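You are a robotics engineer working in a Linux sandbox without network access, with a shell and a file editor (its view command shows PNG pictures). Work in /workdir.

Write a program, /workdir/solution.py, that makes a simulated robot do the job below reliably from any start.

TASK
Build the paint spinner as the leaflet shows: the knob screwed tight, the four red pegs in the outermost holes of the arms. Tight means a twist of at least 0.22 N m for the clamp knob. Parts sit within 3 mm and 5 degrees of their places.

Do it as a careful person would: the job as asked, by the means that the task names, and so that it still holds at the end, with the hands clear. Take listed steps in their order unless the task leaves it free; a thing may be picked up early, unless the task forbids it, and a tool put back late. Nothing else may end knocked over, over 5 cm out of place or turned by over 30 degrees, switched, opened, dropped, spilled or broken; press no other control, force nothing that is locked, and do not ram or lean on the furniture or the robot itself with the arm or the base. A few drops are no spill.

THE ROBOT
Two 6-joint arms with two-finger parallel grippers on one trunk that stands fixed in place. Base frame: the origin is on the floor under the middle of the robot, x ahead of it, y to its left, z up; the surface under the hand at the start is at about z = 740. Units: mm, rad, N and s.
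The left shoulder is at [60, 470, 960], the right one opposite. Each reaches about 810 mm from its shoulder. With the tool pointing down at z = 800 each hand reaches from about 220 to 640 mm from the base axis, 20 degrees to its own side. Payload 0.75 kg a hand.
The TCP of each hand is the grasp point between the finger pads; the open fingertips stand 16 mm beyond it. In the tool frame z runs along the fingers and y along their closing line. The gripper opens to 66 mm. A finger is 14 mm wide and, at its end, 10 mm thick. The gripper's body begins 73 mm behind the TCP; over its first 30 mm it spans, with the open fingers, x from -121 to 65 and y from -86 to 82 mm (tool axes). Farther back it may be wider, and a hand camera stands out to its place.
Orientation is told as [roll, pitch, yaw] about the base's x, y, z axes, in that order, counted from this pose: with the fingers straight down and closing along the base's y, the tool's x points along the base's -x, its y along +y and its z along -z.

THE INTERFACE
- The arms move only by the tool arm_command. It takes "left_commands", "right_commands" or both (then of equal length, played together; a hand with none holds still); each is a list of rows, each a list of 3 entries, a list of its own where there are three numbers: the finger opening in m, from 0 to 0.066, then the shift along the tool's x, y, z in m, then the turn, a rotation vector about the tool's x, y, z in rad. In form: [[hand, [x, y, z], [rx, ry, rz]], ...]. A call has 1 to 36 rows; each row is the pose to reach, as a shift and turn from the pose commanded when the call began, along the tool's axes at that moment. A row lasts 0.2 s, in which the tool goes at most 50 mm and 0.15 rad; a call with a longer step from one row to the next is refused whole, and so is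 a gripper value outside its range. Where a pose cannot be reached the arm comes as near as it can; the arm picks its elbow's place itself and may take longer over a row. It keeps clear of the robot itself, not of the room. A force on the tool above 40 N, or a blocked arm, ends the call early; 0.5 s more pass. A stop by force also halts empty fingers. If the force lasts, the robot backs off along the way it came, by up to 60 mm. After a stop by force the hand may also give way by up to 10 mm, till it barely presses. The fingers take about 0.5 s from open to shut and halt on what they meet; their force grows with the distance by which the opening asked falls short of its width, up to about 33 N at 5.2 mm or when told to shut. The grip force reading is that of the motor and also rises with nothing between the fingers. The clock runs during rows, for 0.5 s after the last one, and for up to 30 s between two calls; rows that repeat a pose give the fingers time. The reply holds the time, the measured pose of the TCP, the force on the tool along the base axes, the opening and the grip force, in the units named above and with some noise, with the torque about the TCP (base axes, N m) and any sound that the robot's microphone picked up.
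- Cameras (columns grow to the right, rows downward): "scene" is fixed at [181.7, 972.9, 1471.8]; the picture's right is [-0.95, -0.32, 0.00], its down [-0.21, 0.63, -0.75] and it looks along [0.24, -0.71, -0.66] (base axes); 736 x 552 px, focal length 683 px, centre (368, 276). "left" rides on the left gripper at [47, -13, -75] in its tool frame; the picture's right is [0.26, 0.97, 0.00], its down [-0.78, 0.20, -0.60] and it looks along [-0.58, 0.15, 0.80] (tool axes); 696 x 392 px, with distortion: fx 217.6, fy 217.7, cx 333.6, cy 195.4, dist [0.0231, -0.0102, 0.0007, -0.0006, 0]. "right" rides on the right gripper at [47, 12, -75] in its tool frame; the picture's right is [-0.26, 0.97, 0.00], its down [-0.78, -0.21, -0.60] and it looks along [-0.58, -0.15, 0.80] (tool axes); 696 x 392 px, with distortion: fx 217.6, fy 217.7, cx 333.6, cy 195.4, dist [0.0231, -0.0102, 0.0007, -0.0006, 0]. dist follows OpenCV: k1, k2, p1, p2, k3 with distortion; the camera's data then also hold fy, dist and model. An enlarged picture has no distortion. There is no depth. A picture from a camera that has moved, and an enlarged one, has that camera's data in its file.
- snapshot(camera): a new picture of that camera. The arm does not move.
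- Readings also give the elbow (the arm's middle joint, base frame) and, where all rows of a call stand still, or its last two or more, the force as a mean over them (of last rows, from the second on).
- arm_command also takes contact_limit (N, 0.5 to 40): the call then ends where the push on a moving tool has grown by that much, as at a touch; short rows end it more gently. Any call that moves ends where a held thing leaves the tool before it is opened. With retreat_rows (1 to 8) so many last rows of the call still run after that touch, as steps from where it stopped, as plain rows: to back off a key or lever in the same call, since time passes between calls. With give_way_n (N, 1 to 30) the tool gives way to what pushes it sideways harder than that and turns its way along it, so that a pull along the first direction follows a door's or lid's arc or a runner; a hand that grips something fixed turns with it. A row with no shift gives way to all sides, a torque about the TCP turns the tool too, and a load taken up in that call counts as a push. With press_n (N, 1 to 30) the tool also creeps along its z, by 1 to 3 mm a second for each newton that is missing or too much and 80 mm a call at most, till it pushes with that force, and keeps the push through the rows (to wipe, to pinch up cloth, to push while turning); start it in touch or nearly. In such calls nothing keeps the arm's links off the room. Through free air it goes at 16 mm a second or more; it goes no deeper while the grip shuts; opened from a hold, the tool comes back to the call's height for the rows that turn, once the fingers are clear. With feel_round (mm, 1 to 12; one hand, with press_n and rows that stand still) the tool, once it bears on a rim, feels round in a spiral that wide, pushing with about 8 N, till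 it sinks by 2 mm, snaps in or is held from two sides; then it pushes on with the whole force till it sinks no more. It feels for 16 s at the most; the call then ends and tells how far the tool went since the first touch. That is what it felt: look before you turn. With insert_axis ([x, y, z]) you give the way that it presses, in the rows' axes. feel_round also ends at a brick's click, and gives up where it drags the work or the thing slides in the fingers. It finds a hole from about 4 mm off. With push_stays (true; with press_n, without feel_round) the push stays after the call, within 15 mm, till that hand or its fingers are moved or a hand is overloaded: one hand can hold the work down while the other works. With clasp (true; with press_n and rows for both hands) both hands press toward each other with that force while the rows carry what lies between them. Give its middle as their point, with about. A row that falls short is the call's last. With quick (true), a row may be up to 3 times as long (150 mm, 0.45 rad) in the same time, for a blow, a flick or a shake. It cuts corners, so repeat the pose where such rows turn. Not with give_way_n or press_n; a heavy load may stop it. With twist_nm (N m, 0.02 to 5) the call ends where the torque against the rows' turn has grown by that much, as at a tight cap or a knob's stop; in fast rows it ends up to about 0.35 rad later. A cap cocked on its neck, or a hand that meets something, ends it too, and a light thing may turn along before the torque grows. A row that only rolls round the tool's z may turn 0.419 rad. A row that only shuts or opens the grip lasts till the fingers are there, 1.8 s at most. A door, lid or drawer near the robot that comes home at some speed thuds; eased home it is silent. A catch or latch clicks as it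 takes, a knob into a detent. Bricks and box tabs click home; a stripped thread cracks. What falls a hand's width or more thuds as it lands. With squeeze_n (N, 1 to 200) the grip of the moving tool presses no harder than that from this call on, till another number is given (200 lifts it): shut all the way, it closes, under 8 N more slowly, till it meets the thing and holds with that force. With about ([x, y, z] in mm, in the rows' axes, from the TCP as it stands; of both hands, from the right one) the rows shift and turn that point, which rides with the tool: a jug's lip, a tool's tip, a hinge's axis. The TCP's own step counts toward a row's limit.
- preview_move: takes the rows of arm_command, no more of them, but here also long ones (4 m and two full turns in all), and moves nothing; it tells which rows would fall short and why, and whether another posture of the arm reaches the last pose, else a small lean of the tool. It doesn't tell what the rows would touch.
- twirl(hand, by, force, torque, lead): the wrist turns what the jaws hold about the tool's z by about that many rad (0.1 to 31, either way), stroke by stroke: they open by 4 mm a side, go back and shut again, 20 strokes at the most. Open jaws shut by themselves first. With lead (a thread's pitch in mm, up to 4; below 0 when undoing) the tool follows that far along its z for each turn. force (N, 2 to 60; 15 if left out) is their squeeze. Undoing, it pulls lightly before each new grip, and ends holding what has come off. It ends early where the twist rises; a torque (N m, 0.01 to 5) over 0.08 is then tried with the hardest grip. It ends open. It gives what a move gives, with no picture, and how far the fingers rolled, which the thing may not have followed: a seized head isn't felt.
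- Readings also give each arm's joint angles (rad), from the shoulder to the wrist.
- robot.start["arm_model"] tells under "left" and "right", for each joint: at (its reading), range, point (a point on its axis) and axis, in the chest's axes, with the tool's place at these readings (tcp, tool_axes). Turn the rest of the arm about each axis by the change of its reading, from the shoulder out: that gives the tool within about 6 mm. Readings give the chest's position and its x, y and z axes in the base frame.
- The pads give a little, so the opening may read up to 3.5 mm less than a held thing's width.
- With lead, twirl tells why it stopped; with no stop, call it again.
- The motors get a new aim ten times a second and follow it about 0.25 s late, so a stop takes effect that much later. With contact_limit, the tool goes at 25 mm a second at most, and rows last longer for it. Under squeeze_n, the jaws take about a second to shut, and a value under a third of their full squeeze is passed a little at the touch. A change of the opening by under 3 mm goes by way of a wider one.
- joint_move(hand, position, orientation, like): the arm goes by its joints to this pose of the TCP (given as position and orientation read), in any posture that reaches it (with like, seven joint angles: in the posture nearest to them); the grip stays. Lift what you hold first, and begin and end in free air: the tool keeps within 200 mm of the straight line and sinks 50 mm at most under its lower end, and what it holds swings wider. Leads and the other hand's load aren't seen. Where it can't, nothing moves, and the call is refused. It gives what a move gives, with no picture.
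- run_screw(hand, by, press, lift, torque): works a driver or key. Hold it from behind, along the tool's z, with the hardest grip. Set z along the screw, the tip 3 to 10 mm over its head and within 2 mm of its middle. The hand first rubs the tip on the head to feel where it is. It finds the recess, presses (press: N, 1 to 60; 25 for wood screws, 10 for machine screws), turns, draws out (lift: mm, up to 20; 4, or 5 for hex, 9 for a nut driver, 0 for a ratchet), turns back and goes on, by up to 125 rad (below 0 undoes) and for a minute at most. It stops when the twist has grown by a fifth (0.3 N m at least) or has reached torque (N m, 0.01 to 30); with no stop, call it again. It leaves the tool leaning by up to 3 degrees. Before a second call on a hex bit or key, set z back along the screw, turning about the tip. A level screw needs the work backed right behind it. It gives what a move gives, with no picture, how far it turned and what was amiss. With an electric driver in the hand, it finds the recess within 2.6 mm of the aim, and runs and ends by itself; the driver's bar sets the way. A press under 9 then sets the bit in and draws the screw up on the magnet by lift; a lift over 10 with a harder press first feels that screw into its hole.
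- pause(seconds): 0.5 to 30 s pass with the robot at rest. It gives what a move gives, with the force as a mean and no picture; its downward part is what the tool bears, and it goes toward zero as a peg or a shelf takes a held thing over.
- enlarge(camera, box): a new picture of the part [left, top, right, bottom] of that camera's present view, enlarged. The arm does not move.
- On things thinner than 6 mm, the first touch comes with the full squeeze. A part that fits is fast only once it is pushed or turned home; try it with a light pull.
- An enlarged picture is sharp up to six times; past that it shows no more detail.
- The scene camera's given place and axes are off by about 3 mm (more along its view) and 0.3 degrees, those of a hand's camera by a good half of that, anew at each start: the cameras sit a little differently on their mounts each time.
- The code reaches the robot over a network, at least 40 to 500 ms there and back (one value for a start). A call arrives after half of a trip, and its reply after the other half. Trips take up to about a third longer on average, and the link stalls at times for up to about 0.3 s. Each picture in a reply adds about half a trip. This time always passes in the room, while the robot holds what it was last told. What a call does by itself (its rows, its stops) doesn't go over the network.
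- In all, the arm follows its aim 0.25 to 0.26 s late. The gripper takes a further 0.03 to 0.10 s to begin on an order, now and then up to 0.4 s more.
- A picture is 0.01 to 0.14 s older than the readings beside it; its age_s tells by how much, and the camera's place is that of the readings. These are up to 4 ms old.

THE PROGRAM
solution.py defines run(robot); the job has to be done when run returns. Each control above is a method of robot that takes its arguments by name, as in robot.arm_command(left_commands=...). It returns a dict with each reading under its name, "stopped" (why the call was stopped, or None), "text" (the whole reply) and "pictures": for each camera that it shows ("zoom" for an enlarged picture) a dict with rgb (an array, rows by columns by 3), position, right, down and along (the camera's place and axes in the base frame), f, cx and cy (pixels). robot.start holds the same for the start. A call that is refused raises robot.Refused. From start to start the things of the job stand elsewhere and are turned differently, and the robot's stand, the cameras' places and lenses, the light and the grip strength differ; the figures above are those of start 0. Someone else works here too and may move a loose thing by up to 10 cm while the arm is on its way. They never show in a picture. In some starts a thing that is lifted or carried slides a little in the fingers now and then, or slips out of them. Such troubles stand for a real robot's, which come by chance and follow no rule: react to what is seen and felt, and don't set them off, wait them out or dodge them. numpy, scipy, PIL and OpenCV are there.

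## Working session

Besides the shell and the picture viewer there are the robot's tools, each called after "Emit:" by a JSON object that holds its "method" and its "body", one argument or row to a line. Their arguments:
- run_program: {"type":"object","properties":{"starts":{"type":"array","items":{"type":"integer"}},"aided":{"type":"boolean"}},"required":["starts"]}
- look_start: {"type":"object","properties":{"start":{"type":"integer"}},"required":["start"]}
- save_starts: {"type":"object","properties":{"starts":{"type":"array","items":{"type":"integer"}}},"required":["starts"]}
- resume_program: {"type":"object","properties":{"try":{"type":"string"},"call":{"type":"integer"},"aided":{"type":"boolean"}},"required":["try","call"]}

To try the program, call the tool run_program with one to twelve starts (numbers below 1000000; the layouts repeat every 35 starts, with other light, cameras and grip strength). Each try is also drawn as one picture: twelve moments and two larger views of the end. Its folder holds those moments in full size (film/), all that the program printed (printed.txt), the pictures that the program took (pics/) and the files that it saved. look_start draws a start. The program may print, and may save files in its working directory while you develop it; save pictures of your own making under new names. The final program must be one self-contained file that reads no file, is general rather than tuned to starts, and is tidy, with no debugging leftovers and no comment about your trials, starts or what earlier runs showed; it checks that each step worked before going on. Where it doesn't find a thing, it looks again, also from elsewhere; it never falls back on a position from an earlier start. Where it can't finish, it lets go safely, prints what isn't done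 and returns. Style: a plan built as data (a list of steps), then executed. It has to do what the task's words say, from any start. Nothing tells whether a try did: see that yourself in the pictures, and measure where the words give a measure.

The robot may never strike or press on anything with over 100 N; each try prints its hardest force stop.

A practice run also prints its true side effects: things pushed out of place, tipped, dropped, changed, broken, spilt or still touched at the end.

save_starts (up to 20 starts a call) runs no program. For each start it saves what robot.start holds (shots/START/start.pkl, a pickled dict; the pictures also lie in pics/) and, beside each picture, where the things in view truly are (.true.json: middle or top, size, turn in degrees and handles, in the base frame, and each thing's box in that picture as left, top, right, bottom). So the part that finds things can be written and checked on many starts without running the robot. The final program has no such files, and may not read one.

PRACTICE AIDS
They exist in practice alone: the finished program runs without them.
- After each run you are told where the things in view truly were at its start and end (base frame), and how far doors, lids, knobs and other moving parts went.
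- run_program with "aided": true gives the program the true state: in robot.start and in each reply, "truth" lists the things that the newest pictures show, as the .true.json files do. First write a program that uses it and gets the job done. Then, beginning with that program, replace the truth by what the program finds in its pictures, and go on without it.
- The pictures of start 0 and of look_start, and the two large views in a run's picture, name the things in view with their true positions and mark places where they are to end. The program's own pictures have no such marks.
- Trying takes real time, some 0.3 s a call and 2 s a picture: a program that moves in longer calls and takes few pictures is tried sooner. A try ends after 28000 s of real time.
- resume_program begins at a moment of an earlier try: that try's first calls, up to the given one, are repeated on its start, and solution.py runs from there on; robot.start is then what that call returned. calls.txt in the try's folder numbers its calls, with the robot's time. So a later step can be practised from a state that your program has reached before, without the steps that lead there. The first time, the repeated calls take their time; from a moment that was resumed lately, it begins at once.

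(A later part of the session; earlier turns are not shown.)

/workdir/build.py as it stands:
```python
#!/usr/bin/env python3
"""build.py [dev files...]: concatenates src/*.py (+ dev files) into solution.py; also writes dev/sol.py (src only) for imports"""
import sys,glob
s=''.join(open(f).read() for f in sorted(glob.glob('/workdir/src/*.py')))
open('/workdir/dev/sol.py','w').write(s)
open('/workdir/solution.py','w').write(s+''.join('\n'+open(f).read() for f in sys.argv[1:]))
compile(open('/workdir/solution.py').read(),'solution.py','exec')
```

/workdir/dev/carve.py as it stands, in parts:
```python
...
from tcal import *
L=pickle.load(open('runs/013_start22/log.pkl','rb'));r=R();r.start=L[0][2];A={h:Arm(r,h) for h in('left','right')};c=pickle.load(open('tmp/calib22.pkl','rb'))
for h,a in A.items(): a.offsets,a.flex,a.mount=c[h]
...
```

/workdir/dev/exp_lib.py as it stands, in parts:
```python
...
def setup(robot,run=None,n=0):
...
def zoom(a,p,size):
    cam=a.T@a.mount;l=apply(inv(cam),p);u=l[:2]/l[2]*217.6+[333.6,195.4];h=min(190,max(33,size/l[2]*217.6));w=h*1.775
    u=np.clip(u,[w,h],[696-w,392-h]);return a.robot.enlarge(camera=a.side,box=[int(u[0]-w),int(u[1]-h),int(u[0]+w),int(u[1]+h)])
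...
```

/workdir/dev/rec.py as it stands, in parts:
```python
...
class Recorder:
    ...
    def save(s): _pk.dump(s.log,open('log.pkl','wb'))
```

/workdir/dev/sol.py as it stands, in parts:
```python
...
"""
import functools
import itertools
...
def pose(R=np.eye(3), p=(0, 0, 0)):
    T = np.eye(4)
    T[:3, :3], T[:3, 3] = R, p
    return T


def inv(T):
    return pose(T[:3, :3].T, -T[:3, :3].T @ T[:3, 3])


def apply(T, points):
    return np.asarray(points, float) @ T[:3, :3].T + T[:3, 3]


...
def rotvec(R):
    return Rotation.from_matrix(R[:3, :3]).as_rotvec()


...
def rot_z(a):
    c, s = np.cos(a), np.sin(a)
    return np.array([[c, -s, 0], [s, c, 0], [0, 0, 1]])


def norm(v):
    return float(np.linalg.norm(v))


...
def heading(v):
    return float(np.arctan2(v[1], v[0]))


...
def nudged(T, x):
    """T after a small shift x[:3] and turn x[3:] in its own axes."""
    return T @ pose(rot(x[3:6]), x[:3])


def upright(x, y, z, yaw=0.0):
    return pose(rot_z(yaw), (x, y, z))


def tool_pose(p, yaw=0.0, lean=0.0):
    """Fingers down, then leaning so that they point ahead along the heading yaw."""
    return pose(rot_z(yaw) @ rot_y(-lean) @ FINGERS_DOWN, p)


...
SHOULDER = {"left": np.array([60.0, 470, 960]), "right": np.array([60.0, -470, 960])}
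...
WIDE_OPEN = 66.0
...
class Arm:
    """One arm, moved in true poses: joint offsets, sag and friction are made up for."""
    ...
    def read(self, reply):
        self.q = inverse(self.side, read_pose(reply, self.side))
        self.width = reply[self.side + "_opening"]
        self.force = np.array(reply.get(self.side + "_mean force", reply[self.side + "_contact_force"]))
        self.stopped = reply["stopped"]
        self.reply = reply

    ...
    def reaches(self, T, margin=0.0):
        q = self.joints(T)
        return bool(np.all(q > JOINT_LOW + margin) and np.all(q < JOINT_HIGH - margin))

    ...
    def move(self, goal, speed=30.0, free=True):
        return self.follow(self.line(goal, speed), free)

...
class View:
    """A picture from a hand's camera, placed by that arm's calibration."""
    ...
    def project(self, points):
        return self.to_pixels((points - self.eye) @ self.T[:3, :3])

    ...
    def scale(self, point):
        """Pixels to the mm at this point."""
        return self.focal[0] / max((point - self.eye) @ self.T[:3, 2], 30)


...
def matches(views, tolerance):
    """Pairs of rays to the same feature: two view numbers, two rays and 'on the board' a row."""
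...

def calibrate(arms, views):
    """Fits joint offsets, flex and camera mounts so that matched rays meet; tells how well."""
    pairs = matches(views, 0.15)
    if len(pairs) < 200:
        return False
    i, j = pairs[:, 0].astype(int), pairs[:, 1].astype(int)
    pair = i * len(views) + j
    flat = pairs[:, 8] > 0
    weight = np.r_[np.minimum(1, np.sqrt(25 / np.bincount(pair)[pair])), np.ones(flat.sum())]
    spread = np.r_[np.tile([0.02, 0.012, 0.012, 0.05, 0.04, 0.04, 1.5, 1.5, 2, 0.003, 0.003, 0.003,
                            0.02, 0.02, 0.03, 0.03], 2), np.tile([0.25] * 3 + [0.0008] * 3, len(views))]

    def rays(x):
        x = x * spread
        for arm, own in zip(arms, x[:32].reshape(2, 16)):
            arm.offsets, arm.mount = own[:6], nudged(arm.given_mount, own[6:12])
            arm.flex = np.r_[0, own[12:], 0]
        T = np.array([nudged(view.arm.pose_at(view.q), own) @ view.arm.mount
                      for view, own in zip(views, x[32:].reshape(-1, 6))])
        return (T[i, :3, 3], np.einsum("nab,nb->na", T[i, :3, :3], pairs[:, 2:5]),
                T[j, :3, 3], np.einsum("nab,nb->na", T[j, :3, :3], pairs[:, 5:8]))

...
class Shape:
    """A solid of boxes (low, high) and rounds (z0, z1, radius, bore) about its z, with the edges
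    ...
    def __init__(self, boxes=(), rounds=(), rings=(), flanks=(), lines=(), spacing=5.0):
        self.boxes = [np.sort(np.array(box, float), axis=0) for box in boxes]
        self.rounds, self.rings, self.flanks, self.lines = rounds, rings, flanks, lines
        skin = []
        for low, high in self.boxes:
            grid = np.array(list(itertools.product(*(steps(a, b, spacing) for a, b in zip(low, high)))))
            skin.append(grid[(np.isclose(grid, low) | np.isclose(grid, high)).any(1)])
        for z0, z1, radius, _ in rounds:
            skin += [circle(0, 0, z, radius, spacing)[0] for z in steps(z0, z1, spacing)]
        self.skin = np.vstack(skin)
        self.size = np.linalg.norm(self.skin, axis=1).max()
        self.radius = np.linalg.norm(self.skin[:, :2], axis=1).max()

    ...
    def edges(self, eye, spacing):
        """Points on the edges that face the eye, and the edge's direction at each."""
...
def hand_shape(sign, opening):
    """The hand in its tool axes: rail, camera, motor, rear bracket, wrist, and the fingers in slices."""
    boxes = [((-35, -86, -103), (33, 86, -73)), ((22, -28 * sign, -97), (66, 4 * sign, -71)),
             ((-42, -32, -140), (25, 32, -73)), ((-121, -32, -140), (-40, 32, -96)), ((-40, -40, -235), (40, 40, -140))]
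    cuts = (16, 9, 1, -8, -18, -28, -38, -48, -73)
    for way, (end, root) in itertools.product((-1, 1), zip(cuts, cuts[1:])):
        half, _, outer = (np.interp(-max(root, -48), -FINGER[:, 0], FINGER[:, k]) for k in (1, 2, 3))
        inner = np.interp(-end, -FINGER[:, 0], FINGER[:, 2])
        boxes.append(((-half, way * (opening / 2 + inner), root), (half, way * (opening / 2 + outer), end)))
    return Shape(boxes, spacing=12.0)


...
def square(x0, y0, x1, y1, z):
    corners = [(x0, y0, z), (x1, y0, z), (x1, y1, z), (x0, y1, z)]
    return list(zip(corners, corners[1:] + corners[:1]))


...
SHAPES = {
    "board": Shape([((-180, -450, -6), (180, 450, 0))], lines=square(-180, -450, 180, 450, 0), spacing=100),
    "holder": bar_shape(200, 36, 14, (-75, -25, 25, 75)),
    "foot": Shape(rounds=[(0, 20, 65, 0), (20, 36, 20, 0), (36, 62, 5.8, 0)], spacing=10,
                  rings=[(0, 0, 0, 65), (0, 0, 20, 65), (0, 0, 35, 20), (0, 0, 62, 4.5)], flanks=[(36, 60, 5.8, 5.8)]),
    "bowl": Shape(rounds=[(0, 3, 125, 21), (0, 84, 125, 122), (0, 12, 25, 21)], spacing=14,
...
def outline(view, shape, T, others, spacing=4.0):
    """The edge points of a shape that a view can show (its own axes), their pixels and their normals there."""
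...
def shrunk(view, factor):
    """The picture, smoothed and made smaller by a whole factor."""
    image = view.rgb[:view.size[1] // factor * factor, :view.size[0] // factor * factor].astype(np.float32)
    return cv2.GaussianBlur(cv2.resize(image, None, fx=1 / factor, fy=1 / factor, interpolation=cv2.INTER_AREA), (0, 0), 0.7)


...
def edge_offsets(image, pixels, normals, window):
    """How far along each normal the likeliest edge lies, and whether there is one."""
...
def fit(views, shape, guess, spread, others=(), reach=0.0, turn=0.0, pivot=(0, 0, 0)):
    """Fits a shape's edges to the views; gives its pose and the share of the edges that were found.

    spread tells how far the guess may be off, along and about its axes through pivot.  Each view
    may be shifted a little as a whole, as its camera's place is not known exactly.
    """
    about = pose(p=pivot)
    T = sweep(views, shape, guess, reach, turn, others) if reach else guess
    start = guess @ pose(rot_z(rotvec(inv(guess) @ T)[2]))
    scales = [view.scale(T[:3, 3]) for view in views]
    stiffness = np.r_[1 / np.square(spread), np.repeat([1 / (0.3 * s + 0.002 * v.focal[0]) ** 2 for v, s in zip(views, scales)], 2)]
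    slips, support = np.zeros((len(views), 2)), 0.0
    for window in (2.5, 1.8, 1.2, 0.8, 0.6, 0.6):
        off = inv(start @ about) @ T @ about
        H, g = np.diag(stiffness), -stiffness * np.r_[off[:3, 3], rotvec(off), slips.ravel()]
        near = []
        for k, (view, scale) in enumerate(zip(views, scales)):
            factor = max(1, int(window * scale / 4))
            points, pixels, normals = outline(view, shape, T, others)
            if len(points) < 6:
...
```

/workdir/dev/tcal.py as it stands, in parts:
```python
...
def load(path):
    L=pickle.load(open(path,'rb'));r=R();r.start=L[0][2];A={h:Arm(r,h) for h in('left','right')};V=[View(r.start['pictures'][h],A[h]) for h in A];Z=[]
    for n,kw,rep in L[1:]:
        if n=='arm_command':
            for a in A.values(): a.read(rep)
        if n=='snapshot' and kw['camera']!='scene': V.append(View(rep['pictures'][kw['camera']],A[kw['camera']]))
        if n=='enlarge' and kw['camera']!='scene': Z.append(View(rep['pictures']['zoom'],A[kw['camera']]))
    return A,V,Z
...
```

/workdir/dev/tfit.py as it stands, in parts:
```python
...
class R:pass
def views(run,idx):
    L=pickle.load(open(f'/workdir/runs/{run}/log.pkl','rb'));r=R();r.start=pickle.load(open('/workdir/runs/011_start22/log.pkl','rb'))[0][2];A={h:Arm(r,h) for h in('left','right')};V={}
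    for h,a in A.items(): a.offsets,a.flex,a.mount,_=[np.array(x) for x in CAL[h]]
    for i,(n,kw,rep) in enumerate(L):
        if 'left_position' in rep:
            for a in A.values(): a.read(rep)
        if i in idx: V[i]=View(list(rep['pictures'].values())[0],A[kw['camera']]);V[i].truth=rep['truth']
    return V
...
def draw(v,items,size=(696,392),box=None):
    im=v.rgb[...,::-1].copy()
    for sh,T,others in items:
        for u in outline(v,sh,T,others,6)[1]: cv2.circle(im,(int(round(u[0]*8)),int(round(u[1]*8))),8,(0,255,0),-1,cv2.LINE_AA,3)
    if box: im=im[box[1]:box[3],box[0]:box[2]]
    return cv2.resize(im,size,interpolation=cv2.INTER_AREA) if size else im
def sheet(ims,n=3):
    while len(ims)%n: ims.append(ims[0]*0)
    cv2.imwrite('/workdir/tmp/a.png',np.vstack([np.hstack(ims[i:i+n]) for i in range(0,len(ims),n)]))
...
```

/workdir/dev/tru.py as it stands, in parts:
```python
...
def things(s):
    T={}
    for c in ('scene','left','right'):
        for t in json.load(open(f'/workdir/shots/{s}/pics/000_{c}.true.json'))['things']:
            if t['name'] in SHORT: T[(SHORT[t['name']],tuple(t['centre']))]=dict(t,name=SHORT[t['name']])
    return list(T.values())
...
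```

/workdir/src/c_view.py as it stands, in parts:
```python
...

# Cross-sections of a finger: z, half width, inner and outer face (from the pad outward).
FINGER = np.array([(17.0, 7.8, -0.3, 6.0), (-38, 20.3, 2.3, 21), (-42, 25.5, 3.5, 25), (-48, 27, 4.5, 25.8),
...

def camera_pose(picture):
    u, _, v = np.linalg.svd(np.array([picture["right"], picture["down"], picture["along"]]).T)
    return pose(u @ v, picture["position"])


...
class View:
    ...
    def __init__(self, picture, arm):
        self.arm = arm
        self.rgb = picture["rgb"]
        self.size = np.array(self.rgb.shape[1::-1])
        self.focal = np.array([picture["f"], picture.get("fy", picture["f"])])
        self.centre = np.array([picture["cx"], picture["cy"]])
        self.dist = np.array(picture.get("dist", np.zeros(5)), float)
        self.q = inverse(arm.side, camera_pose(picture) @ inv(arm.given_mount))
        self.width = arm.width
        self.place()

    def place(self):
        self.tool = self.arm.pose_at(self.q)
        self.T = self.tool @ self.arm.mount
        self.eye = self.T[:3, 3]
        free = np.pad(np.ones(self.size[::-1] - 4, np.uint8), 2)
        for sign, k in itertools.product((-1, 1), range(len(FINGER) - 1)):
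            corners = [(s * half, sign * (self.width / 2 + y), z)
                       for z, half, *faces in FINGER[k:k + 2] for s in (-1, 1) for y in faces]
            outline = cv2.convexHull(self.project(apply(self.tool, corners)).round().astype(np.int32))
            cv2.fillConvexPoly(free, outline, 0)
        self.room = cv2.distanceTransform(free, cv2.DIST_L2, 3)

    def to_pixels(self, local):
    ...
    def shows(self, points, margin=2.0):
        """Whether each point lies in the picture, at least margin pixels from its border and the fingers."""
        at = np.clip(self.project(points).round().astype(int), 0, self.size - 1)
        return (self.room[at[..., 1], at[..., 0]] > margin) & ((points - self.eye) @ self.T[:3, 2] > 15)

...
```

View /workdir/tmp/a.png

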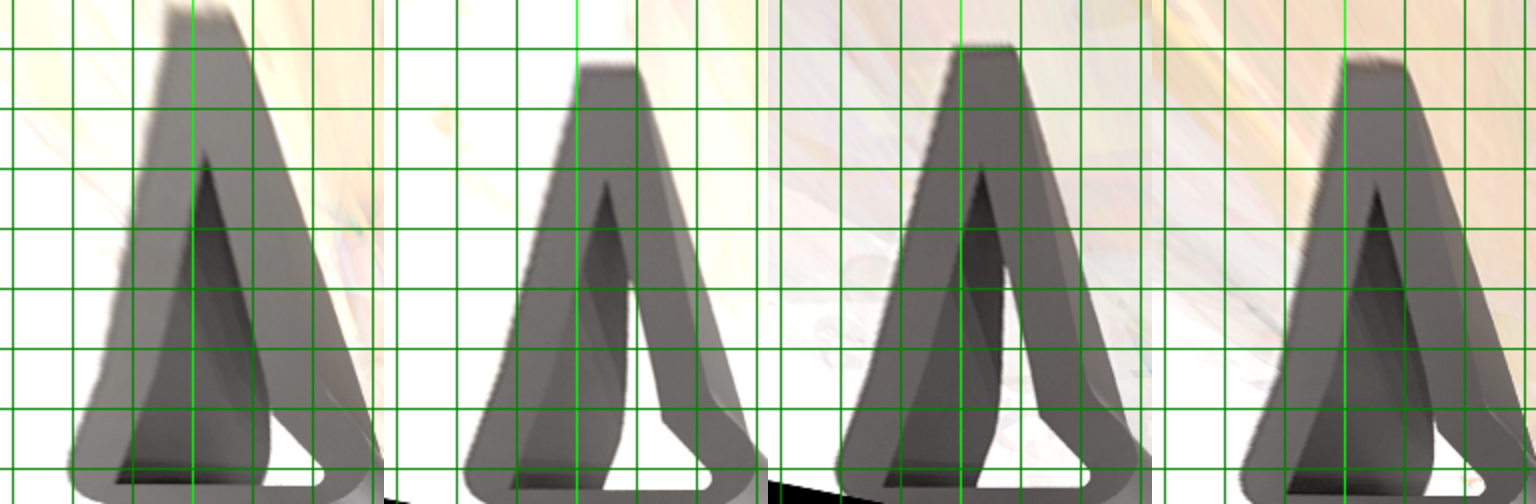

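```bash
cd /workdir && cat > dev/exp_geo.py <<'E'
def run(robot):
    robot=Recorder(robot)
    try:
        A=setup(robot);L,R=A['left'],A['right']
        for a in A.values(): a.move(tool_pose((260,a.sign*520,1030)))
        for a,items in((L,[((418,199,785),45),((292,62,752),22),((291,-19,775),35),((358,89,766),25),((444,-16,755),70)]),(R,[((271,-100,752),22),((470,-222,752),70),((321,-201,766),25)])):
            for p,size in items:
                p=np.array(p,float);h=heading(p-SHOULDER[a.side])
                for dy,off in((0,-30),(.9,55),(-.9,120),(2.6,50),(1.9,150)):
                    T=tool_pose((*(p[:2]+off*rot_z(h+dy*a.sign)[:2,0]),855),h+dy*a.sign)
                    if not a.reaches(T): continue
                    a.move(T);a.move(T);zoom(a,p,size)
            a.move(tool_pose((260,a.sign*520,1030)))
    finally: robot.save()
E
./build.py dev/rec.py dev/cal22.py dev/exp_lib.py dev/exp_geo.py
cat > dev/bundle.py <<'E'
import sys;sys.path.insert(0,'dev')
from tfit import *
import sol,copy
def raw(sh,eye,sp):
    s=copy.copy(sh);s.hides=lambda p,e,m:np.zeros(len(p),bool);return s.edges(eye,sp)[0]
def bundle(make,p,sig,cases,windows=(1.5,1.2,1,.8,.6,.5,.5,.4,.4),slip=.7):
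    """cases: [views,T,spread]; the T are updated in place"""
    p0=np.array(p,float);p=p0.copy();sig=np.array(sig,float);n=len(p);G=[c[1].copy() for c in cases];SL=[np.zeros((len(c[0]),2)) for c in cases]
    for w in windows:
        sh=make(p);Hs=np.diag(1/sig**2);gs=-(p-p0)/sig**2;keep=[];near=[]
        for c,T0,sl in zip(cases,G,SL):
            vs,T,spread=c;m=n+6+2*len(vs);st=np.r_[np.zeros(n),1/np.square(spread),np.repeat([1/(slip*v.scale(T[:3,3]))**2 for v in vs],2)]
            off=inv(T0)@T;H=np.diag(st);g=-st*np.r_[np.zeros(n),off[:3,3],rotvec(off),sl.ravel()]
            for k,v in enumerate(vs):
                sc=v.scale(T[:3,3]);P,u,nr=outline(v,sh,T,(),3)
                if len(P)<6: continue
                eye=apply(inv(T),v.eye);sp=max(.6,3/sc);A=raw(sh,eye,sp);idx=np.linalg.norm(P[:,None]-A,axis=2).argmin(1)
                f=max(1,int(w*sc/4));wd=max(w*sc/f,1.2+w/2);miss,found=edge_offsets(shrunk(v,f),(u+sl[k]+.5)/f-.5,nr,wd);miss*=f
                J=np.zeros((len(P),m))
                for j in range(n):
                    for e in(1e-3,-1e-3):
                        B=raw(make(p+e*np.eye(n)[j]),eye,sp)
                        if len(B)==len(A): J[:,j]=((v.project(apply(T,B[idx]))-u)*nr).sum(1)/e;break
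                for j,x in enumerate(.001*np.eye(6)): J[:,n+j]=((v.project(apply(nudged(T,x),P))-u)*nr).sum(1)/.001
                J[:,n+6+2*k:n+8+2*k]=nr;W=found/(1+(miss/(.4*wd*f))**2)/max(.4,.1*sc)**2*min(1,100/len(P))
                H+=J.T@(W[:,None]*J);g+=J.T@(W*miss);near.append(found&(abs(miss)<max(.7,.2*sc)))
            Di=np.linalg.inv(H[n:,n:]);Hs+=H[:n,:n]-H[:n,n:]@Di@H[n:,:n];gs+=g[:n]-H[:n,n:]@Di@g[n:];keep.append((Di,g[n:],H[n:,:n]))
        dp=np.linalg.solve(Hs,gs);p+=dp
        for c,sl,(Di,g,B) in zip(cases,SL,keep): x=Di@(g-B@dp);c[1]=nudged(c[1],x);sl+=x[6:].reshape(-1,2)
    print('  p',p,'+-',np.sqrt(np.diag(np.linalg.inv(Hs))),'support %.2f'%np.concatenate(near).mean());return p,SL
E
cat > dev/gfing.py <<'E'
import sys;sys.path.insert(0,'dev')
from bundle import *
def make(p):
    x0,x1,yi,yo,z,x0k,yik,x1k,yok=p;L=[]
    for s in(-1,1):
        c=[(x0k,yik,-40),(x0,yi,z),(x1,yi,z),(x1,yo,z),(x1k,yok,-38)];c=[(x,s*(33+y),z) for x,y,z in c];L+=list(zip(c,c[1:]))
    return Shape([((500,0,0),(501,1,1))],lines=L)
cases=[]
for s in range(24):
    r=R();r.start=pickle.load(open(f'shots/{s}/start.pkl','rb'))
    for h in('left','right'):
        a=Arm(r,h);v=View(r.start['pictures'][h],a);v.room[:]=9;cases.append([[v],v.tool.copy(),(1.3,1.3,1.8,.003,.003,.003)])
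p=[-1.3,8.5,0,2,16,-16.6,2.3,21,21]
for it in range(2):
    for c in cases: v=c[0][0];c[1]=v.tool.copy()
    C=[[c[0],c[1],c[2]] for c in cases]
    p,_=bundle(make,p,[3]*9,C,(4,4,3,3,2,1.5,1,.8,.6,.5),slip=.02)
D=np.array([np.r_[(inv(c[0][0].tool)@c[1])[:3,3],np.degrees(rotvec(inv(c[0][0].tool)@c[1]))] for c in C]);print(D[0::2].mean(0),D[1::2].mean(0),D.std(0),abs(D).max(0))
sheet([draw(c[0][0],[(make(p),c[1],())],(520,300),(200,130,460,280)) for c in C[:3]])
E
python3 dev/gfing.py
```

```text
  p [ -0.24   9.4   -0.77   1.12  14.91 -19.11   4.23  20.49  22.08] +- [0.58 0.47 0.38 0.41 1.08 0.93 0.48 0.3  0.86] support 0.95
  p [ -0.45   9.25  -0.58   1.29  15.24 -19.52   4.49  20.37  22.48] +- [0.58 0.48 0.38 0.41 1.08 0.94 0.48 0.3  0.86] support 0.95
[-0.13 -0.45 -0.25  0.04 -0.04  0.07] [ 0.12  0.31  0.27  0.1   0.04 -0.06] [1.19 1.08 2.1  0.11 0.11 0.29] [2.76 2.35 5.55 0.39 0.26 1.02]
```

Emit:
{"method": "run_program", "body": {
  "starts": [22],
  "aided": true
}}

```text
start 22: the program ran to its end; ended at 270 s after 115 calls; force stops 0; side effects: none; picture: runs/025_start22/film.png
truly, at the start (base frame, mm): spinner foot middle [418.0, 199.0, 777.0], turned 79.0 degrees; splash bowl middle [448.0, 453.0, 788.0], turned -88.0 degrees; ball bearing middle [292.0, 62.0, 751.0], turned 134.0 degrees; spinner hub middle [291.0, -19.0, 772.0], turned -11.0 degrees; blue spinner arm middle [470.0, -222.0, 750.0], turned 164.0 degrees; orange spinner arm middle [444.0, -16.0, 752.0], turned 87.0 degrees; carrier peg middle [358.0, 89.0, 766.0], turned -129.0 degrees; carrier peg middle [565.0, 208.0, 766.0], turned 136.0 degrees; carrier peg middle [321.0, -201.0, 766.0], turned -136.0 degrees; carrier peg middle [592.0, 96.0, 766.0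], turned -140.0 degrees; clamp knob middle [271.0, -100.0, 755.0], turned 126.0 degrees; peg holder middle [551.0, -44.0, 753.0], turned -90.0 degrees; spinner board middle [448.0, 247.0, 743.0], turned -90.0 degrees
truly, at the end (base frame, mm): spinner foot middle [418.0, 199.0, 777.0], turned 79.0 degrees; splash bowl middle [448.0, 453.0, 788.0], turned -88.0 degrees; ball bearing middle [292.0, 62.0, 751.0], turned 134.0 degrees; spinner hub middle [291.0, -19.0, 772.0], turned -11.0 degrees; blue spinner arm middle [470.0, -222.0, 750.0], turned 164.0 degrees; orange spinner arm middle [444.0, -16.0, 752.0], turned 87.0 degrees; carrier peg middle [358.0, 89.0, 766.0], turned -129.0 degrees; carrier peg middle [565.0, 208.0, 766.0], turned 136.0 degrees; carrier peg middle [321.0, -201.0, 766.0], turned -136.0 degrees; carrier peg middle [592.0, 96.0, 766.0], turned -140.0 degrees; clamp knob middle [271.0, -100.0, 755.0], turned 126.0 degrees; teal t-shirt middle [300.0, -595.0, 762.0]; spinner board middle [448.0, 247.0, 743.0], turned -90.0 degrees
```

```bash
cd /workdir && sed -i 's/p,_=bundle(make,p,\[3\]\*9/p,_=bundle(make,p,[3,3,3,3,.01,3,3,3,3]/' dev/gfing.py && python3 dev/gfing.py && cp tmp/a.png tmp/b.png && cat > dev/gparts.py <<'E'
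import sys;sys.path.insert(0,'dev')
from bundle import *
L=pickle.load(open('runs/025_start22/log.pkl','rb'));idx=[i for i,l in enumerate(L) if l[0]=='enlarge'];V=views('025_start22',idx)
ITEMS=[('foot',418,199,746,79),('bearing',292,62,746,0),('hub',291,-19,746,-11),('peg',358,89,746,0),('orange arm',444,-16,746,87),('knob',271,-100,746,0),('blue arm',470,-222,744,164),('peg',321,-201,746,0)]
G={}
for v in V.values():
    c=v.size/2;k=min(range(8),key=lambda k:norm(v.project(np.array([*ITEMS[k][1:3],760.]))-c)+1e4*((k>4)!=(v.arm.side=='right')));G.setdefault(k,[]).append(v)
def foot(p): a,b,c,d,e,f,g,h,i,j=p;return Shape(rounds=[(0,a,64.7,0),(20,c,19.7,0),(36,f,5.6,0)],rings=[(0,0,0,65),(0,0,a,65),(0,0,b,i),(0,0,b,j),(0,0,c,j),(0,0,d,e),(0,0,f,g),(0,0,62,h)],flanks=[(d,f,g,g)],spacing=50)
def bearing(p): a,b,c,d,e,f=p;return Shape(rounds=[(0,9.7,15.8,6.3)],rings=[(0,0,10,a),(0,0,e,b),(0,0,e,c),(0,0,10,d),(0,0,f,16)],spacing=50)
def hub(p):
    h,c,w,t,w2,t2,r,rt,r2=p;L=[(a*c,b*c) for a in(-1,1) for b in(-1,1)]
    return Shape([((x-w,y-w,30),(x+w,y+w,t)) for x,y in L],[(0,h,24,0),(30,52,r,0)],rings=[(0,0,0,24),(0,0,h,r2),(0,0,53,rt)],flanks=[(0,h,24,24),(h,52,r,r)],lines=[l for x,y in L for l in square(x-w,y-w,x+w,y+w,t)+square(x-w2,y-w2,x+w2,y+w2,t2)]+[((x+a*w,y+b*w,h),(x+a*w,y+b*w,t)) for x,y in L for a in(-1,1) for b in(-1,1)],spacing=50)
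def peg(p): a,b,c,d,e=p;return Shape(rounds=[(0,a,d,0),(a,b,8,0),(b,36,5.8,0),(36,40,c,0)],rings=[(0,0,a,8),(0,0,b,8),(0,0,40,c),(0,0,e,d)],flanks=[(e,a,d,d),(a,b,8,8),(b,40,8,c)],spacing=50)
def knob(p): a,b,c,d=p;return Shape(rounds=[(d,b,a,0),(b,18,c,0)],rings=[(0,0,d,a),(0,0,b,a),(0,0,18,c)],flanks=[(d,b,17,17)],spacing=50)
def arm(p):
    a,b,r,y,h,x,n=p;return Shape([((-x,-y,0),(x,y,h))],rings=[(s*k,0,12,r) for s in(-1,1) for k in(a,b)]+[(0,0,12,n)],lines=square(-x,-y,x,y,h)+square(-x,-y,x,y,0),spacing=50)
M={0:(foot,[18.5,20,34.3,36,18.3,60.5,5.8,4.5,63.5,20]),1:(bearing,[6.2,9.1,13.4,16,9.8,0]),2:(hub,[30,14.2,3.3,39,2.4,40,4,3,24]),3:(peg,[11,32,3.6,3.75,.5]),7:(peg,[11,32,3.6,3.75,.5]),5:(knob,[16.6,16.3,15.2,0]),4:(arm,[58,92,4.5,10,12,105,4.5])}
ims=[]
for k,(make,p) in M.items():
    n,x,y,z,yaw=ITEMS[k];vs=G[k];T=upright(x-3,y-2.6,z,np.radians(yaw));T,s=fit(vs,make(np.array(p)),T,(4,4,2,.005,.005,.05),reach=5);print(n,len(vs),T[:3,3],'%.2f'%s)
    C=[[vs,T,(3,3,3,.003,.003,.05)]];p,SL=bundle(make,p,[1]*len(p),C);print('  ',C[0][1][:3,3],np.round(SL[0]/[[v.scale(T[:3,3])] for v in vs],1).tolist())
    if k in(0,2,3,5):
      for v,sl in list(zip(vs,SL[0]))[1:5:2]:
        v.centre+=sl;c=int(np.clip(v.project(apply(T,(0,0,15)))[0],196,500));ims.append(draw(v,[(make(p),C[0][1],())],None,(c-196,0,c+196,392)))
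sheet(ims,4)
E
python3 dev/gparts.py
```

```text
  p [ -0.77   8.98  -0.4    1.49  16.   -19.99   4.68  20.3   22.87] +- [0.23 0.22 0.09 0.14 0.01 0.27 0.12 0.23 0.33] support 0.95
  p [ -0.86   8.94  -0.3    1.56  16.   -20.17   4.83  20.21  23.08] +- [0.23 0.22 0.09 0.14 0.01 0.27 0.12 0.23 0.33] support 0.95
[-0.11 -0.39 -0.32  0.04 -0.03  0.06] [ 0.11  0.2   0.3   0.1   0.03 -0.06] [1.21 1.06 2.08 0.11 0.12 0.28] [2.77 2.26 5.86 0.4  0.25 1.02]
foot 7 [413.96 197.5  746.48] 0.55
  p [19.94 20.36 32.98 36.6  18.61 59.71  5.77  4.54 64.82 20.33] +- [0.12 0.12 0.16 0.14 0.03 0.18 0.02 0.04 0.02 0.02] support 0.50
   [414.16 197.6  744.92] [[-0.3, 1.2], [0.1, -0.7], [0.5, -0.4], [0.0, 0.0], [-0.7, 0.3], [0.0, -0.1], [1.6, 0.3]]
bearing 3 [289.01  60.66 743.28] 1.00
  p [ 6.15  9.14 13.26 15.99  9.6   0.16] +- [0.02 0.02 0.02 0.02 0.08 0.16] support 0.93
   [289.04  60.01 743.32] [[0.5, 0.8], [1.3, -0.1], [1.0, 0.9]]
hub 4 [286.9  -20.45 743.44] 0.80
  p [31.19 14.32  3.29 37.39  2.58 39.98  3.94  3.75 23.88] +- [0.12 0.02 0.01 0.13 0.01 0.13 0.01 0.02 0.02] support 0.61
   [286.58 -20.67 743.35] [[0.5, 0.3], [0.7, 0.8], [1.0, 0.3], [0.9, 0.3]]
peg 4 [354.95  87.17 746.03] 0.91
  p [10.99 32.13  3.43  4.07  0.71] +- [0.14 0.09 0.01 0.31 0.83] support 0.89
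   [355.11  86.99 746.08] [[0.9, 0.5], [0.5, 0.8], [0.6, 0.3], [1.0, 0.0]]
peg 4 [ 316.52 -202.72  746.17] 0.93
  p [11.04 32.89  3.47  4.2   0.5 ] +- [0.13 0.07 0.01 0.3  0.84] support 0.90
   [ 316.25 -202.99  745.51] [[0.4, -0.1], [1.1, 0.8], [0.7, 0.1], [0.8, -0.5]]
knob 5 [ 267.29 -100.97  746.47] 0.58
  p [16.92 15.73 14.9   1.78] +- [0.03 0.09 0.02 0.18] support 0.62
   [ 266.69 -100.98  746.34] [[0.7, 0.6], [0.5, 0.2], [0.0, 0.0], [0.6, -0.1], [-0.6, -0.6]]
orange arm 4 [439.77 -18.7  745.91] 0.92
  p [ 57.96  91.95   4.24   9.98  11.81 104.94   4.26] +- [0.11 0.15 0.03 0.02 0.05 0.15 0.02] support 0.91
   [439.67 -18.72 746.69] [[0.7, 0.5], [0.2, 0.3], [0.7, 0.1], [0.6, 0.4]]
```

View /workdir/tmp/a.png

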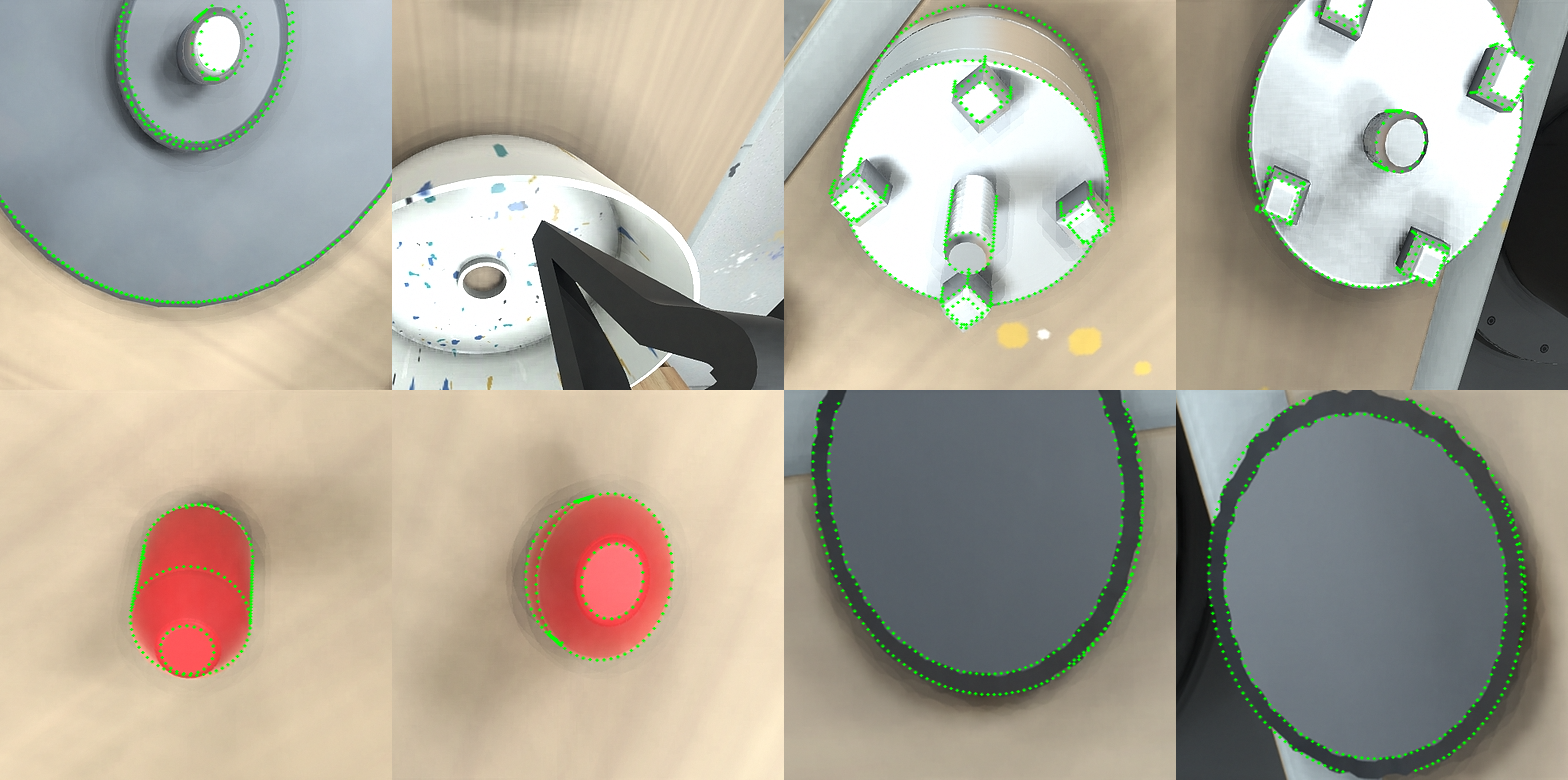

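```bash
cd /workdir && cat > dev/halfpx.py <<'E'
import sys;sys.path.insert(0,'dev')
from tcal import *
for s in(0,1,22):
    A,V,Z=load(f'runs/010_start{s}/log.pkl')
    for z in Z[::2]:
        v=[v for v in V if v.arm is z.arm and abs(v.q-z.q).max()<.003][-1]
        yy,xx=np.mgrid[:z.size[1],:z.size[0]];ray=np.dstack([(xx-z.centre[0])/z.focal[0],(yy-z.centre[1])/z.focal[1],1+0*xx])
        w=cv2.remap(v.rgb,v.to_pixels(ray@z.T[:3,:3].T@v.T[:3,:3]).astype(np.float32),None,cv2.INTER_CUBIC)
        g=lambda a:cv2.GaussianBlur(cv2.cvtColor(a,cv2.COLOR_RGB2GRAY).astype(np.float32),(0,0),3)
        M=np.eye(2,3,dtype=np.float32);cc,M=cv2.findTransformECC(g(w),g(z.rgb),M,cv2.MOTION_TRANSLATION);print(s,z.arm.side,z.focal/v.focal,M[:,2]/(z.focal/v.focal),'%.3f'%cc)
E
python3 dev/halfpx.py
```

```text
0 left [3.46 3.46] [0.31 0.48] 0.992
0 right [3.46 3.46] [0.34 0.4 ] 0.994
1 left [3.46 3.46] [0.37 0.37] 0.995
1 right [3.46 3.46] [0.37 0.44] 0.995
22 left [3.46 3.46] [0.35 0.42] 0.995
22 right [3.46 3.46] [0.4  0.29] 0.995
```

```bash
cd /workdir && python3 - <<'E'
s=open('src/c_view.py').read()
a=s.index("# Cross-sections");b=s.index("def camera_pose")
s=s[:a]+'''# Cross-sections of a finger in tool axes: z, its two x, and its two faces (y from the pad outward).
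FINGER = np.array([(16, -0.9, 8.9, -0.3, 1.6), (-38, -19.5, 20.2, 4.6, 23.1), (-44, -22, 26, 4.6, 25),
                   (-54, -25, 28, 5.3, 26), (-58, -22, 22, 5.5, 26), (-73, -19, 19, 6, 28)])
PAD = np.array([3.5, 0, 12.5])


'''+s[b:]
s=s.replace('np.array([picture["cx"], picture["cy"]])','np.array([picture["cx"], picture["cy"]]) - 0.5')
s=s.replace('''[(s * half, sign * (self.width / 2 + y), z)
                       for z, half, *faces in FINGER[k:k + 2] for s in (-1, 1) for y in faces]''','''[(x, sign * (self.width / 2 + y), cut[0]) for cut in FINGER[k:k + 2] for x in cut[1:3] for y in cut[3:]]''')
open('src/c_view.py','w').write(s)
s=open('src/e_shapes.py').read()
a=s.index("    cuts = (16");b=s.index("    return Shape(boxes, spacing=12")
s=s[:a]+'''    cuts = (16, 9, 1, -8, -18, -28, -38, -54, -73)
    for way, (end, root) in itertools.product((-1, 1), zip(cuts, cuts[1:])):
        x0, x1, _, outer = (np.interp(-max(root, -54), -FINGER[:, 0], FINGER[:, k]) for k in (1, 2, 3, 4))
        inner = np.interp(-end, -FINGER[:, 0], FINGER[:, 3])
        boxes.append(((x0, way * (opening / 2 + inner), root), (x1, way * (opening / 2 + outer + 2), end)))
'''+s[b:]
open('src/e_shapes.py','w').write(s)
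s=open('src/g_fit.py').read()
s=s.replace('''    stiffness = np.r_[1 / np.square(spread), np.repeat([1 / (0.3 * s + 0.002 * v.focal[0]) ** 2 for v, s in zip(views, scales)], 2)]
''','''    play = [0.3 * scale + 0.002 * view.focal[0] for view, scale in zip(views[:-1], scales)] + [0.01]
    stiffness = 1 / np.r_[spread, np.repeat(play, 2)] ** 2
''').replace('''Each view
    may be shifted a little as a whole, as its camera's place is not known exactly.''','''All views but
    the last may be shifted a little as a whole, as a camera's place is not known exactly.''')
open('src/g_fit.py','w').write(s)
s=open('src/d_calibration.py').read()
s=s.replace('''def calibrate(arms, views):
    """Fits joint offsets, flex and camera mounts so that matched rays meet; tells how well."""
''','''def mount_by_fingers(views):
    """Where a hand's camera sits, from the edges of the open fingers in its views."""
    (z, x0, x1, inner, outer), (root, r0, r1, root_inner, root_outer) = FINGER[:2]
    corners = [(r0, root_inner, root), (x0, inner, z), (x1, inner, z), (x1, outer, z), (r1, root_outer, root)]
    fingers = [[(x, way * (WIDE_OPEN / 2 + y), z) for x, y, z in corners] for way in (-1, 1)]
    shape = Shape(lines=[line for finger in fingers for line in zip(finger, finger[1:])])
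    view = copy.copy(views[0])
    view.rgb, view.room = np.median([v.rgb for v in views], axis=0), np.full_like(view.room, 9)
    T, support = fit([view], shape, view.tool, (2, 2, 2.5, 0.002, 0.002, 0.002), reach=4)
    return inv(T) @ view.T if support > 0.6 else view.arm.given_mount


def calibrate(arms, views):
    """Fits joint offsets, flex and camera mounts so that matched rays meet; tells whether they do."""
    mounts = [mount_by_fingers([view for view in views if view.arm is arm]) for arm in arms]
''').replace("1.5, 1.5, 2, 0.003","0.3, 0.25, 0.6, 0.003").replace('''        for arm, own in zip(arms, x[:32].reshape(2, 16)):
            arm.offsets, arm.mount = own[:6], nudged(arm.given_mount, own[6:12])
''','''        for arm, mount, own in zip(arms, mounts, x[:32].reshape(2, 16)):
            arm.offsets, arm.mount = own[:6], nudged(pose(p=PAD), own[6:12]) @ pose(p=-PAD) @ mount
''')
open('src/d_calibration.py','w').write(s)
s=open('src/e_shapes.py').read()
s=s.replace("        skin = []\n","        skin = [np.array(line, float) for line in lines]\n")
open('src/e_shapes.py','w').write(s)
s=open('src/a_geometry.py').read().replace("import functools","import copy\nimport functools");open('src/a_geometry.py','w').write(s)
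E
mv src/d_calibration.py src/h_calibration.py; ./build.py
cat > dev/tcal2.py <<'E'
import sys;sys.path.insert(0,'dev')
from tcal import *
from tru import things
import sol,os
NAME={'blue':'blue arm','orange':'orange arm'}
def tpose(t):
    if t['name']=='board': return upright(*t['centre'][:2],746,np.radians(t['yaw']+90))
    return upright(*t['centre'][:2],t['foot_top_z'][0],np.radians(t['yaw']))
def check(s,V):
    for h in('left','right'):
        o=[]
        for t in things(s):
            if t['name'] in('board','leaflet','hub','knob','foot') or t['tilt']>0: continue
            T0=tpose(t);vs=[v for v in V if v.arm.side==h and norm(v.eye-T0[:3,3])<400 and v.shows(T0[:3,3][None],8)[0]]
            if len(vs)<2: continue
            T,q=fit(vs,SHAPES[NAME.get(t['name'],t['name'])],T0,(9,9,9,.002,.002,.02),reach=7)
            if q>.6: o.append(T[:3,3]-T0[:3,3])
        print('   ',h,len(o),'mean',np.mean(o,0),'sd',np.std(o,0))
if __name__=='__main__':
  for s in map(int,sys.argv[1:]):
    A,V,Z=load(f'runs/010_start{s}/log.pkl')
    f=f'tmp/match{s}.pkl'
    if not os.path.exists(f): pickle.dump(matches(V,.15),open(f,'wb'))
    real=sol.matches;sol.matches=lambda *a:pickle.load(open(f,'rb'))
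    M=[mount_by_fingers([v for v in V if v.arm is a]) for a in A.values()]
    t=time.time();ok=calibrate(list(A.values()),V);print(s,ok,'%.1f s'%(time.time()-t));sol.matches=real
    for a,m in zip(A.values(),M): print('   ',np.degrees(a.offsets),m[:3,3]-a.given_mount[:3,3],a.mount[:3,3]-a.given_mount[:3,3],np.degrees(a.flex[1:5]))
    check(s,V)
    pickle.dump({h:(a.offsets,a.flex,a.mount) for h,a in A.items()},open(f'tmp/calib{s}.pkl','wb'))
E
rm -f tmp/match*.pkl; export OMP_NUM_THREADS=1; (python3 dev/tcal2.py 0 1 2 4 > tmp/o1 2>&1 &  python3 dev/tcal2.py 6 14 17 22 > tmp/o2 2>&1; wait); cat tmp/o1 tmp/o2
```

```text
0 True 6.1 s
    [-0.02 -0.3   0.32  0.18 -0.73  2.47] [ 1.41 -0.02 -1.71] [ 1.64  0.22 -1.74] [0.41 0.02 0.03 0.79]
    [-1.43 -0.63  0.68  4.34 -1.22 -1.97] [-0.4  -0.44  1.42] [-0.09 -0.58  1.24] [ 0.41 -0.05 -0.39  0.64]
    left 4 mean [ 1.73  0.81 -1.52] sd [0.93 0.35 0.83]
    right 6 mean [ 2.29  2.6  -1.16] sd [1.86 0.32 1.7 ]
1 True 7.5 s
    [ 0.6   0.08 -0.3  -1.55 -0.76  0.89] [0.25 0.61 0.22] [0.53 0.58 0.4 ] [-0.23  0.1  -0.12  0.24]
    [-0.44 -0.22 -0.05  1.15 -1.25 -3.  ] [-0.42  0.18  2.5 ] [-0.37 -0.04  2.9 ] [-0.15  0.1  -0.58  0.25]
    left 2 mean [ 5.2  -1.55 -0.78] sd [0.25 0.42 0.18]
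    right 6 mean [ 5.17 -0.69  0.32] sd [0.36 0.21 0.89]
2 True 8.3 s
    [-0.74 -0.09 -0.32  0.71 -1.28  3.58] [0.35 0.93 3.42] [0.27 0.61 4.34] [-0.4   0.72 -1.58  0.05]
    [-1.35 -0.32 -0.07  1.86  1.82 -0.79] [ 0.3  -2.02 -1.08] [ 0.12 -1.42 -0.85] [ 0.38 -0.22  0.34 -0.37]
    left 2 mean [ 3.56 -3.87 -0.69] sd [0.36 0.94 0.28]
    right 5 mean [ 1.02 -3.06  0.  ] sd [1.16 1.45 0.79]
4 True 5.5 s
    [ 2.45 -0.27  0.12 -5.96  0.83 -0.09] [-1.67 -1.98  0.89] [-1.41 -1.82  0.07] [ 0.19  0.32  0.4  -0.36]
    [ 0.4  -0.04  0.19 -0.32 -0.96  3.6 ] [ 0.21  0.43 -0.39] [ 0.33  0.08 -0.7 ] [ 0.44  0.03 -0.32  0.49]
    left 5 mean [-1.69 -0.75 -1.31] sd [1.21 0.63 0.97]
    right 7 mean [-0.14  1.15 -1.57] sd [1.06 1.28 1.51]
6 True 6.0 s
    [-0.37  0.08 -0.4   1.23  0.67 -0.43] [ 0.58 -0.69 -0.46] [ 0.84 -0.5  -0.8 ] [-0.93  0.96 -1.74  0.64]
    [-0.09 -0.09 -0.13  0.2   0.46  2.45] [-0.59 -0.47  1.  ] [-0.7  -0.66  0.85] [-0.19  0.21  0.01  0.73]
    left 4 mean [ 0.19 -0.33 -1.61] sd [1.13 0.35 0.49]
    right 3 mean [-0.66  0.02 -0.8 ] sd [0.13 0.35 0.41]
14 True 7.4 s
    [ 0.07  0.06 -0.26  0.48  1.73  1.57] [1.23 1.17 0.39] [0.86 1.19 0.46] [-0.68  0.26 -1.11 -0.11]
    [ 0.52  0.24 -0.56 -1.08  0.86 -0.67] [0.84 0.45 0.15] [ 1.16  0.86 -0.02] [0.09 0.14 0.55 0.11]
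    left 1 mean [-0.34  0.88 -2.92] sd [0. 0. 0.]
    right 6 mean [-0.66  1.11 -1.68] sd [1.85 0.8  1.95]
17 True 7.7 s
    [ 0.19  0.17 -0.62  0.13  1.46  0.3 ] [ 0.75 -1.18 -2.09] [ 0.4  -0.81 -1.86] [-0.91  0.89 -2.08  0.03]
    [ 1.34  0.09 -0.13 -3.28 -0.7   1.69] [-0.59 -0.77 -0.42] [-0.1  -0.34 -0.53] [-0.09  0.12  0.03  0.48]
    left 4 mean [ 0.52  1.34 -2.08] sd [0.79 0.6  0.34]
    right 3 mean [0.7  0.83 0.32] sd [0.4  0.08 0.71]
22 True 6.2 s
    [ 0.05  0.01 -0.13 -0.89  0.77  2.34] [ 2.59 -2.42 -1.97] [ 2.18 -2.48 -2.45] [-0.81  0.38 -1.31 -0.03]
    [ 0.92  0.07  0.14 -3.45  1.04 -1.38] [ 0.12 -1.49 -0.74] [ 0.41 -0.95 -1.04] [-0.11 -0.07  0.19  0.6 ]
    left 4 mean [-3.02 -3.04 -1.43] sd [1.   0.28 0.74]
    right 2 mean [-4.95 -2.39 -0.37] sd [0.31 0.56 0.1 ]
```

```bash
cd /workdir && python3 - <<'E'
import pickle,numpy as np
c=pickle.load(open('tmp/calib22.pkl','rb'))
open('dev/cal22.py','w').write('CAL='+repr({h:[x.tolist() for x in v]+[0] for h,v in c.items()})+'\n')
s=open('dev/gparts.py').read()
a=s.index("for v in V.values():");b=s.index("def foot")
s=s[:a]+'''k=0
for v in V.values():
    while k<7 and not(abs(v.project(np.array([*ITEMS[k][1:3],765.]))-v.size/2)<v.size/2+40).all(): k+=1
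    G.setdefault(k,[]).append(v)
print({k:len(g) for k,g in G.items()})
'''+s[b:]
s=s.replace("    while k<7 and not(abs(v.project(np.array([*ITEMS[k][1:3],765.]))-v.size/2)<v.size/2+40).all(): k+=1\n","    d=[min(norm(v.tool[:2,3]-ITEMS[j][1:3]-off*-v.tool[:2,0]) for off in(-30,55,120,50,150)) for j in range(8)];k=int(np.argmin(d))\n")
s=s.replace("C=[[vs,T,(3,3,3,.003,.003,.05)]];p,SL=bundle(make,p,[1]*len(p),C)","C=[[vs,T,(3,3,3,.003,.003,.05)]];p,SL=bundle(make,p,[1]*len(p),C,(1,.8,.8,.6,.5,.5,.4,.4),slip=.5)")
open('dev/gparts.py','w').write(s)
E
python3 dev/gparts.py
```

```text
{0: 5, 1: 5, 2: 4, 3: 5, 4: 3, 5: 5, 6: 5, 7: 5}
foot 5 [415.67 196.53 746.13] 0.61
  p [18.72 19.35 34.64 36.24 17.92 59.65  5.88  4.3  64.63 19.84] +- [0.16 0.17 0.18 0.17 0.03 0.21 0.02 0.04 0.03 0.02] support 0.56
   [415.63 196.06 745.37] [[0.2, 0.4], [0.3, 0.1], [0.3, -0.8], [-0.4, 0.0], [0.0, 0.0]]
bearing 5 [288.88  60.01 742.53] 0.99
  p [ 6.13  9.13 13.23 15.96  9.61  0.46] +- [0.02 0.02 0.02 0.02 0.07 0.15] support 0.93
   [288.48  60.2  744.32] [[0.0, 0.2], [0.1, 0.1], [0.0, 0.0], [-0.3, -0.4], [0.0, 0.0]]
hub 4 [286.18 -20.55 743.22] 0.82
  p [31.24 14.11  3.3  38.14  2.58 40.26  3.98  3.08 23.78] +- [0.18 0.02 0.01 0.18 0.02 0.18 0.01 0.03 0.03] support 0.71
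   [286.25 -20.24 743.56] [[0.0, 0.6], [0.0, -0.3], [-0.1, -1.0], [0.0, 0.0]]
peg 5 [354.69  86.73 746.46] 0.96
  p [11.01 32.6   3.43  4.51  1.23] +- [0.15 0.09 0.01 0.28 0.77] support 0.93
   [354.69  86.47 745.82] [[0.4, 0.4], [0.2, 0.2], [0.0, 0.0], [-0.5, -0.4], [0.0, 0.0]]
peg 5 [ 315.81 -202.73  745.99] 0.96
  p [10.87 32.85  3.46  4.29  0.51] +- [0.16 0.08 0.01 0.3  0.85] support 0.93
   [ 315.72 -202.55  745.39] [[-0.2, 0.6], [-0.5, 0.3], [0.0, 0.0], [-0.1, -0.3], [0.0, 0.0]]
knob 5 [ 266.83 -100.74  746.85] 0.59
  p [16.9  15.64 14.86  1.23] +- [0.03 0.09 0.03 0.2 ] support 0.61
   [ 266.5  -100.57  746.63] [[-0.4, -0.1], [-0.8, -0.0], [0.0, 0.0], [-0.4, 0.4], [0.0, 0.0]]
orange arm 3 [439.46 -18.74 746.16] 0.92
  p [ 58.39  92.64   4.28  10.08  11.68 105.82   4.28] +- [0.16 0.22 0.03 0.03 0.1  0.25 0.05] support 0.92
   [439.58 -19.04 745.43] [[0.3, -0.0], [-0.0, 0.2], [0.4, -0.5]]
```

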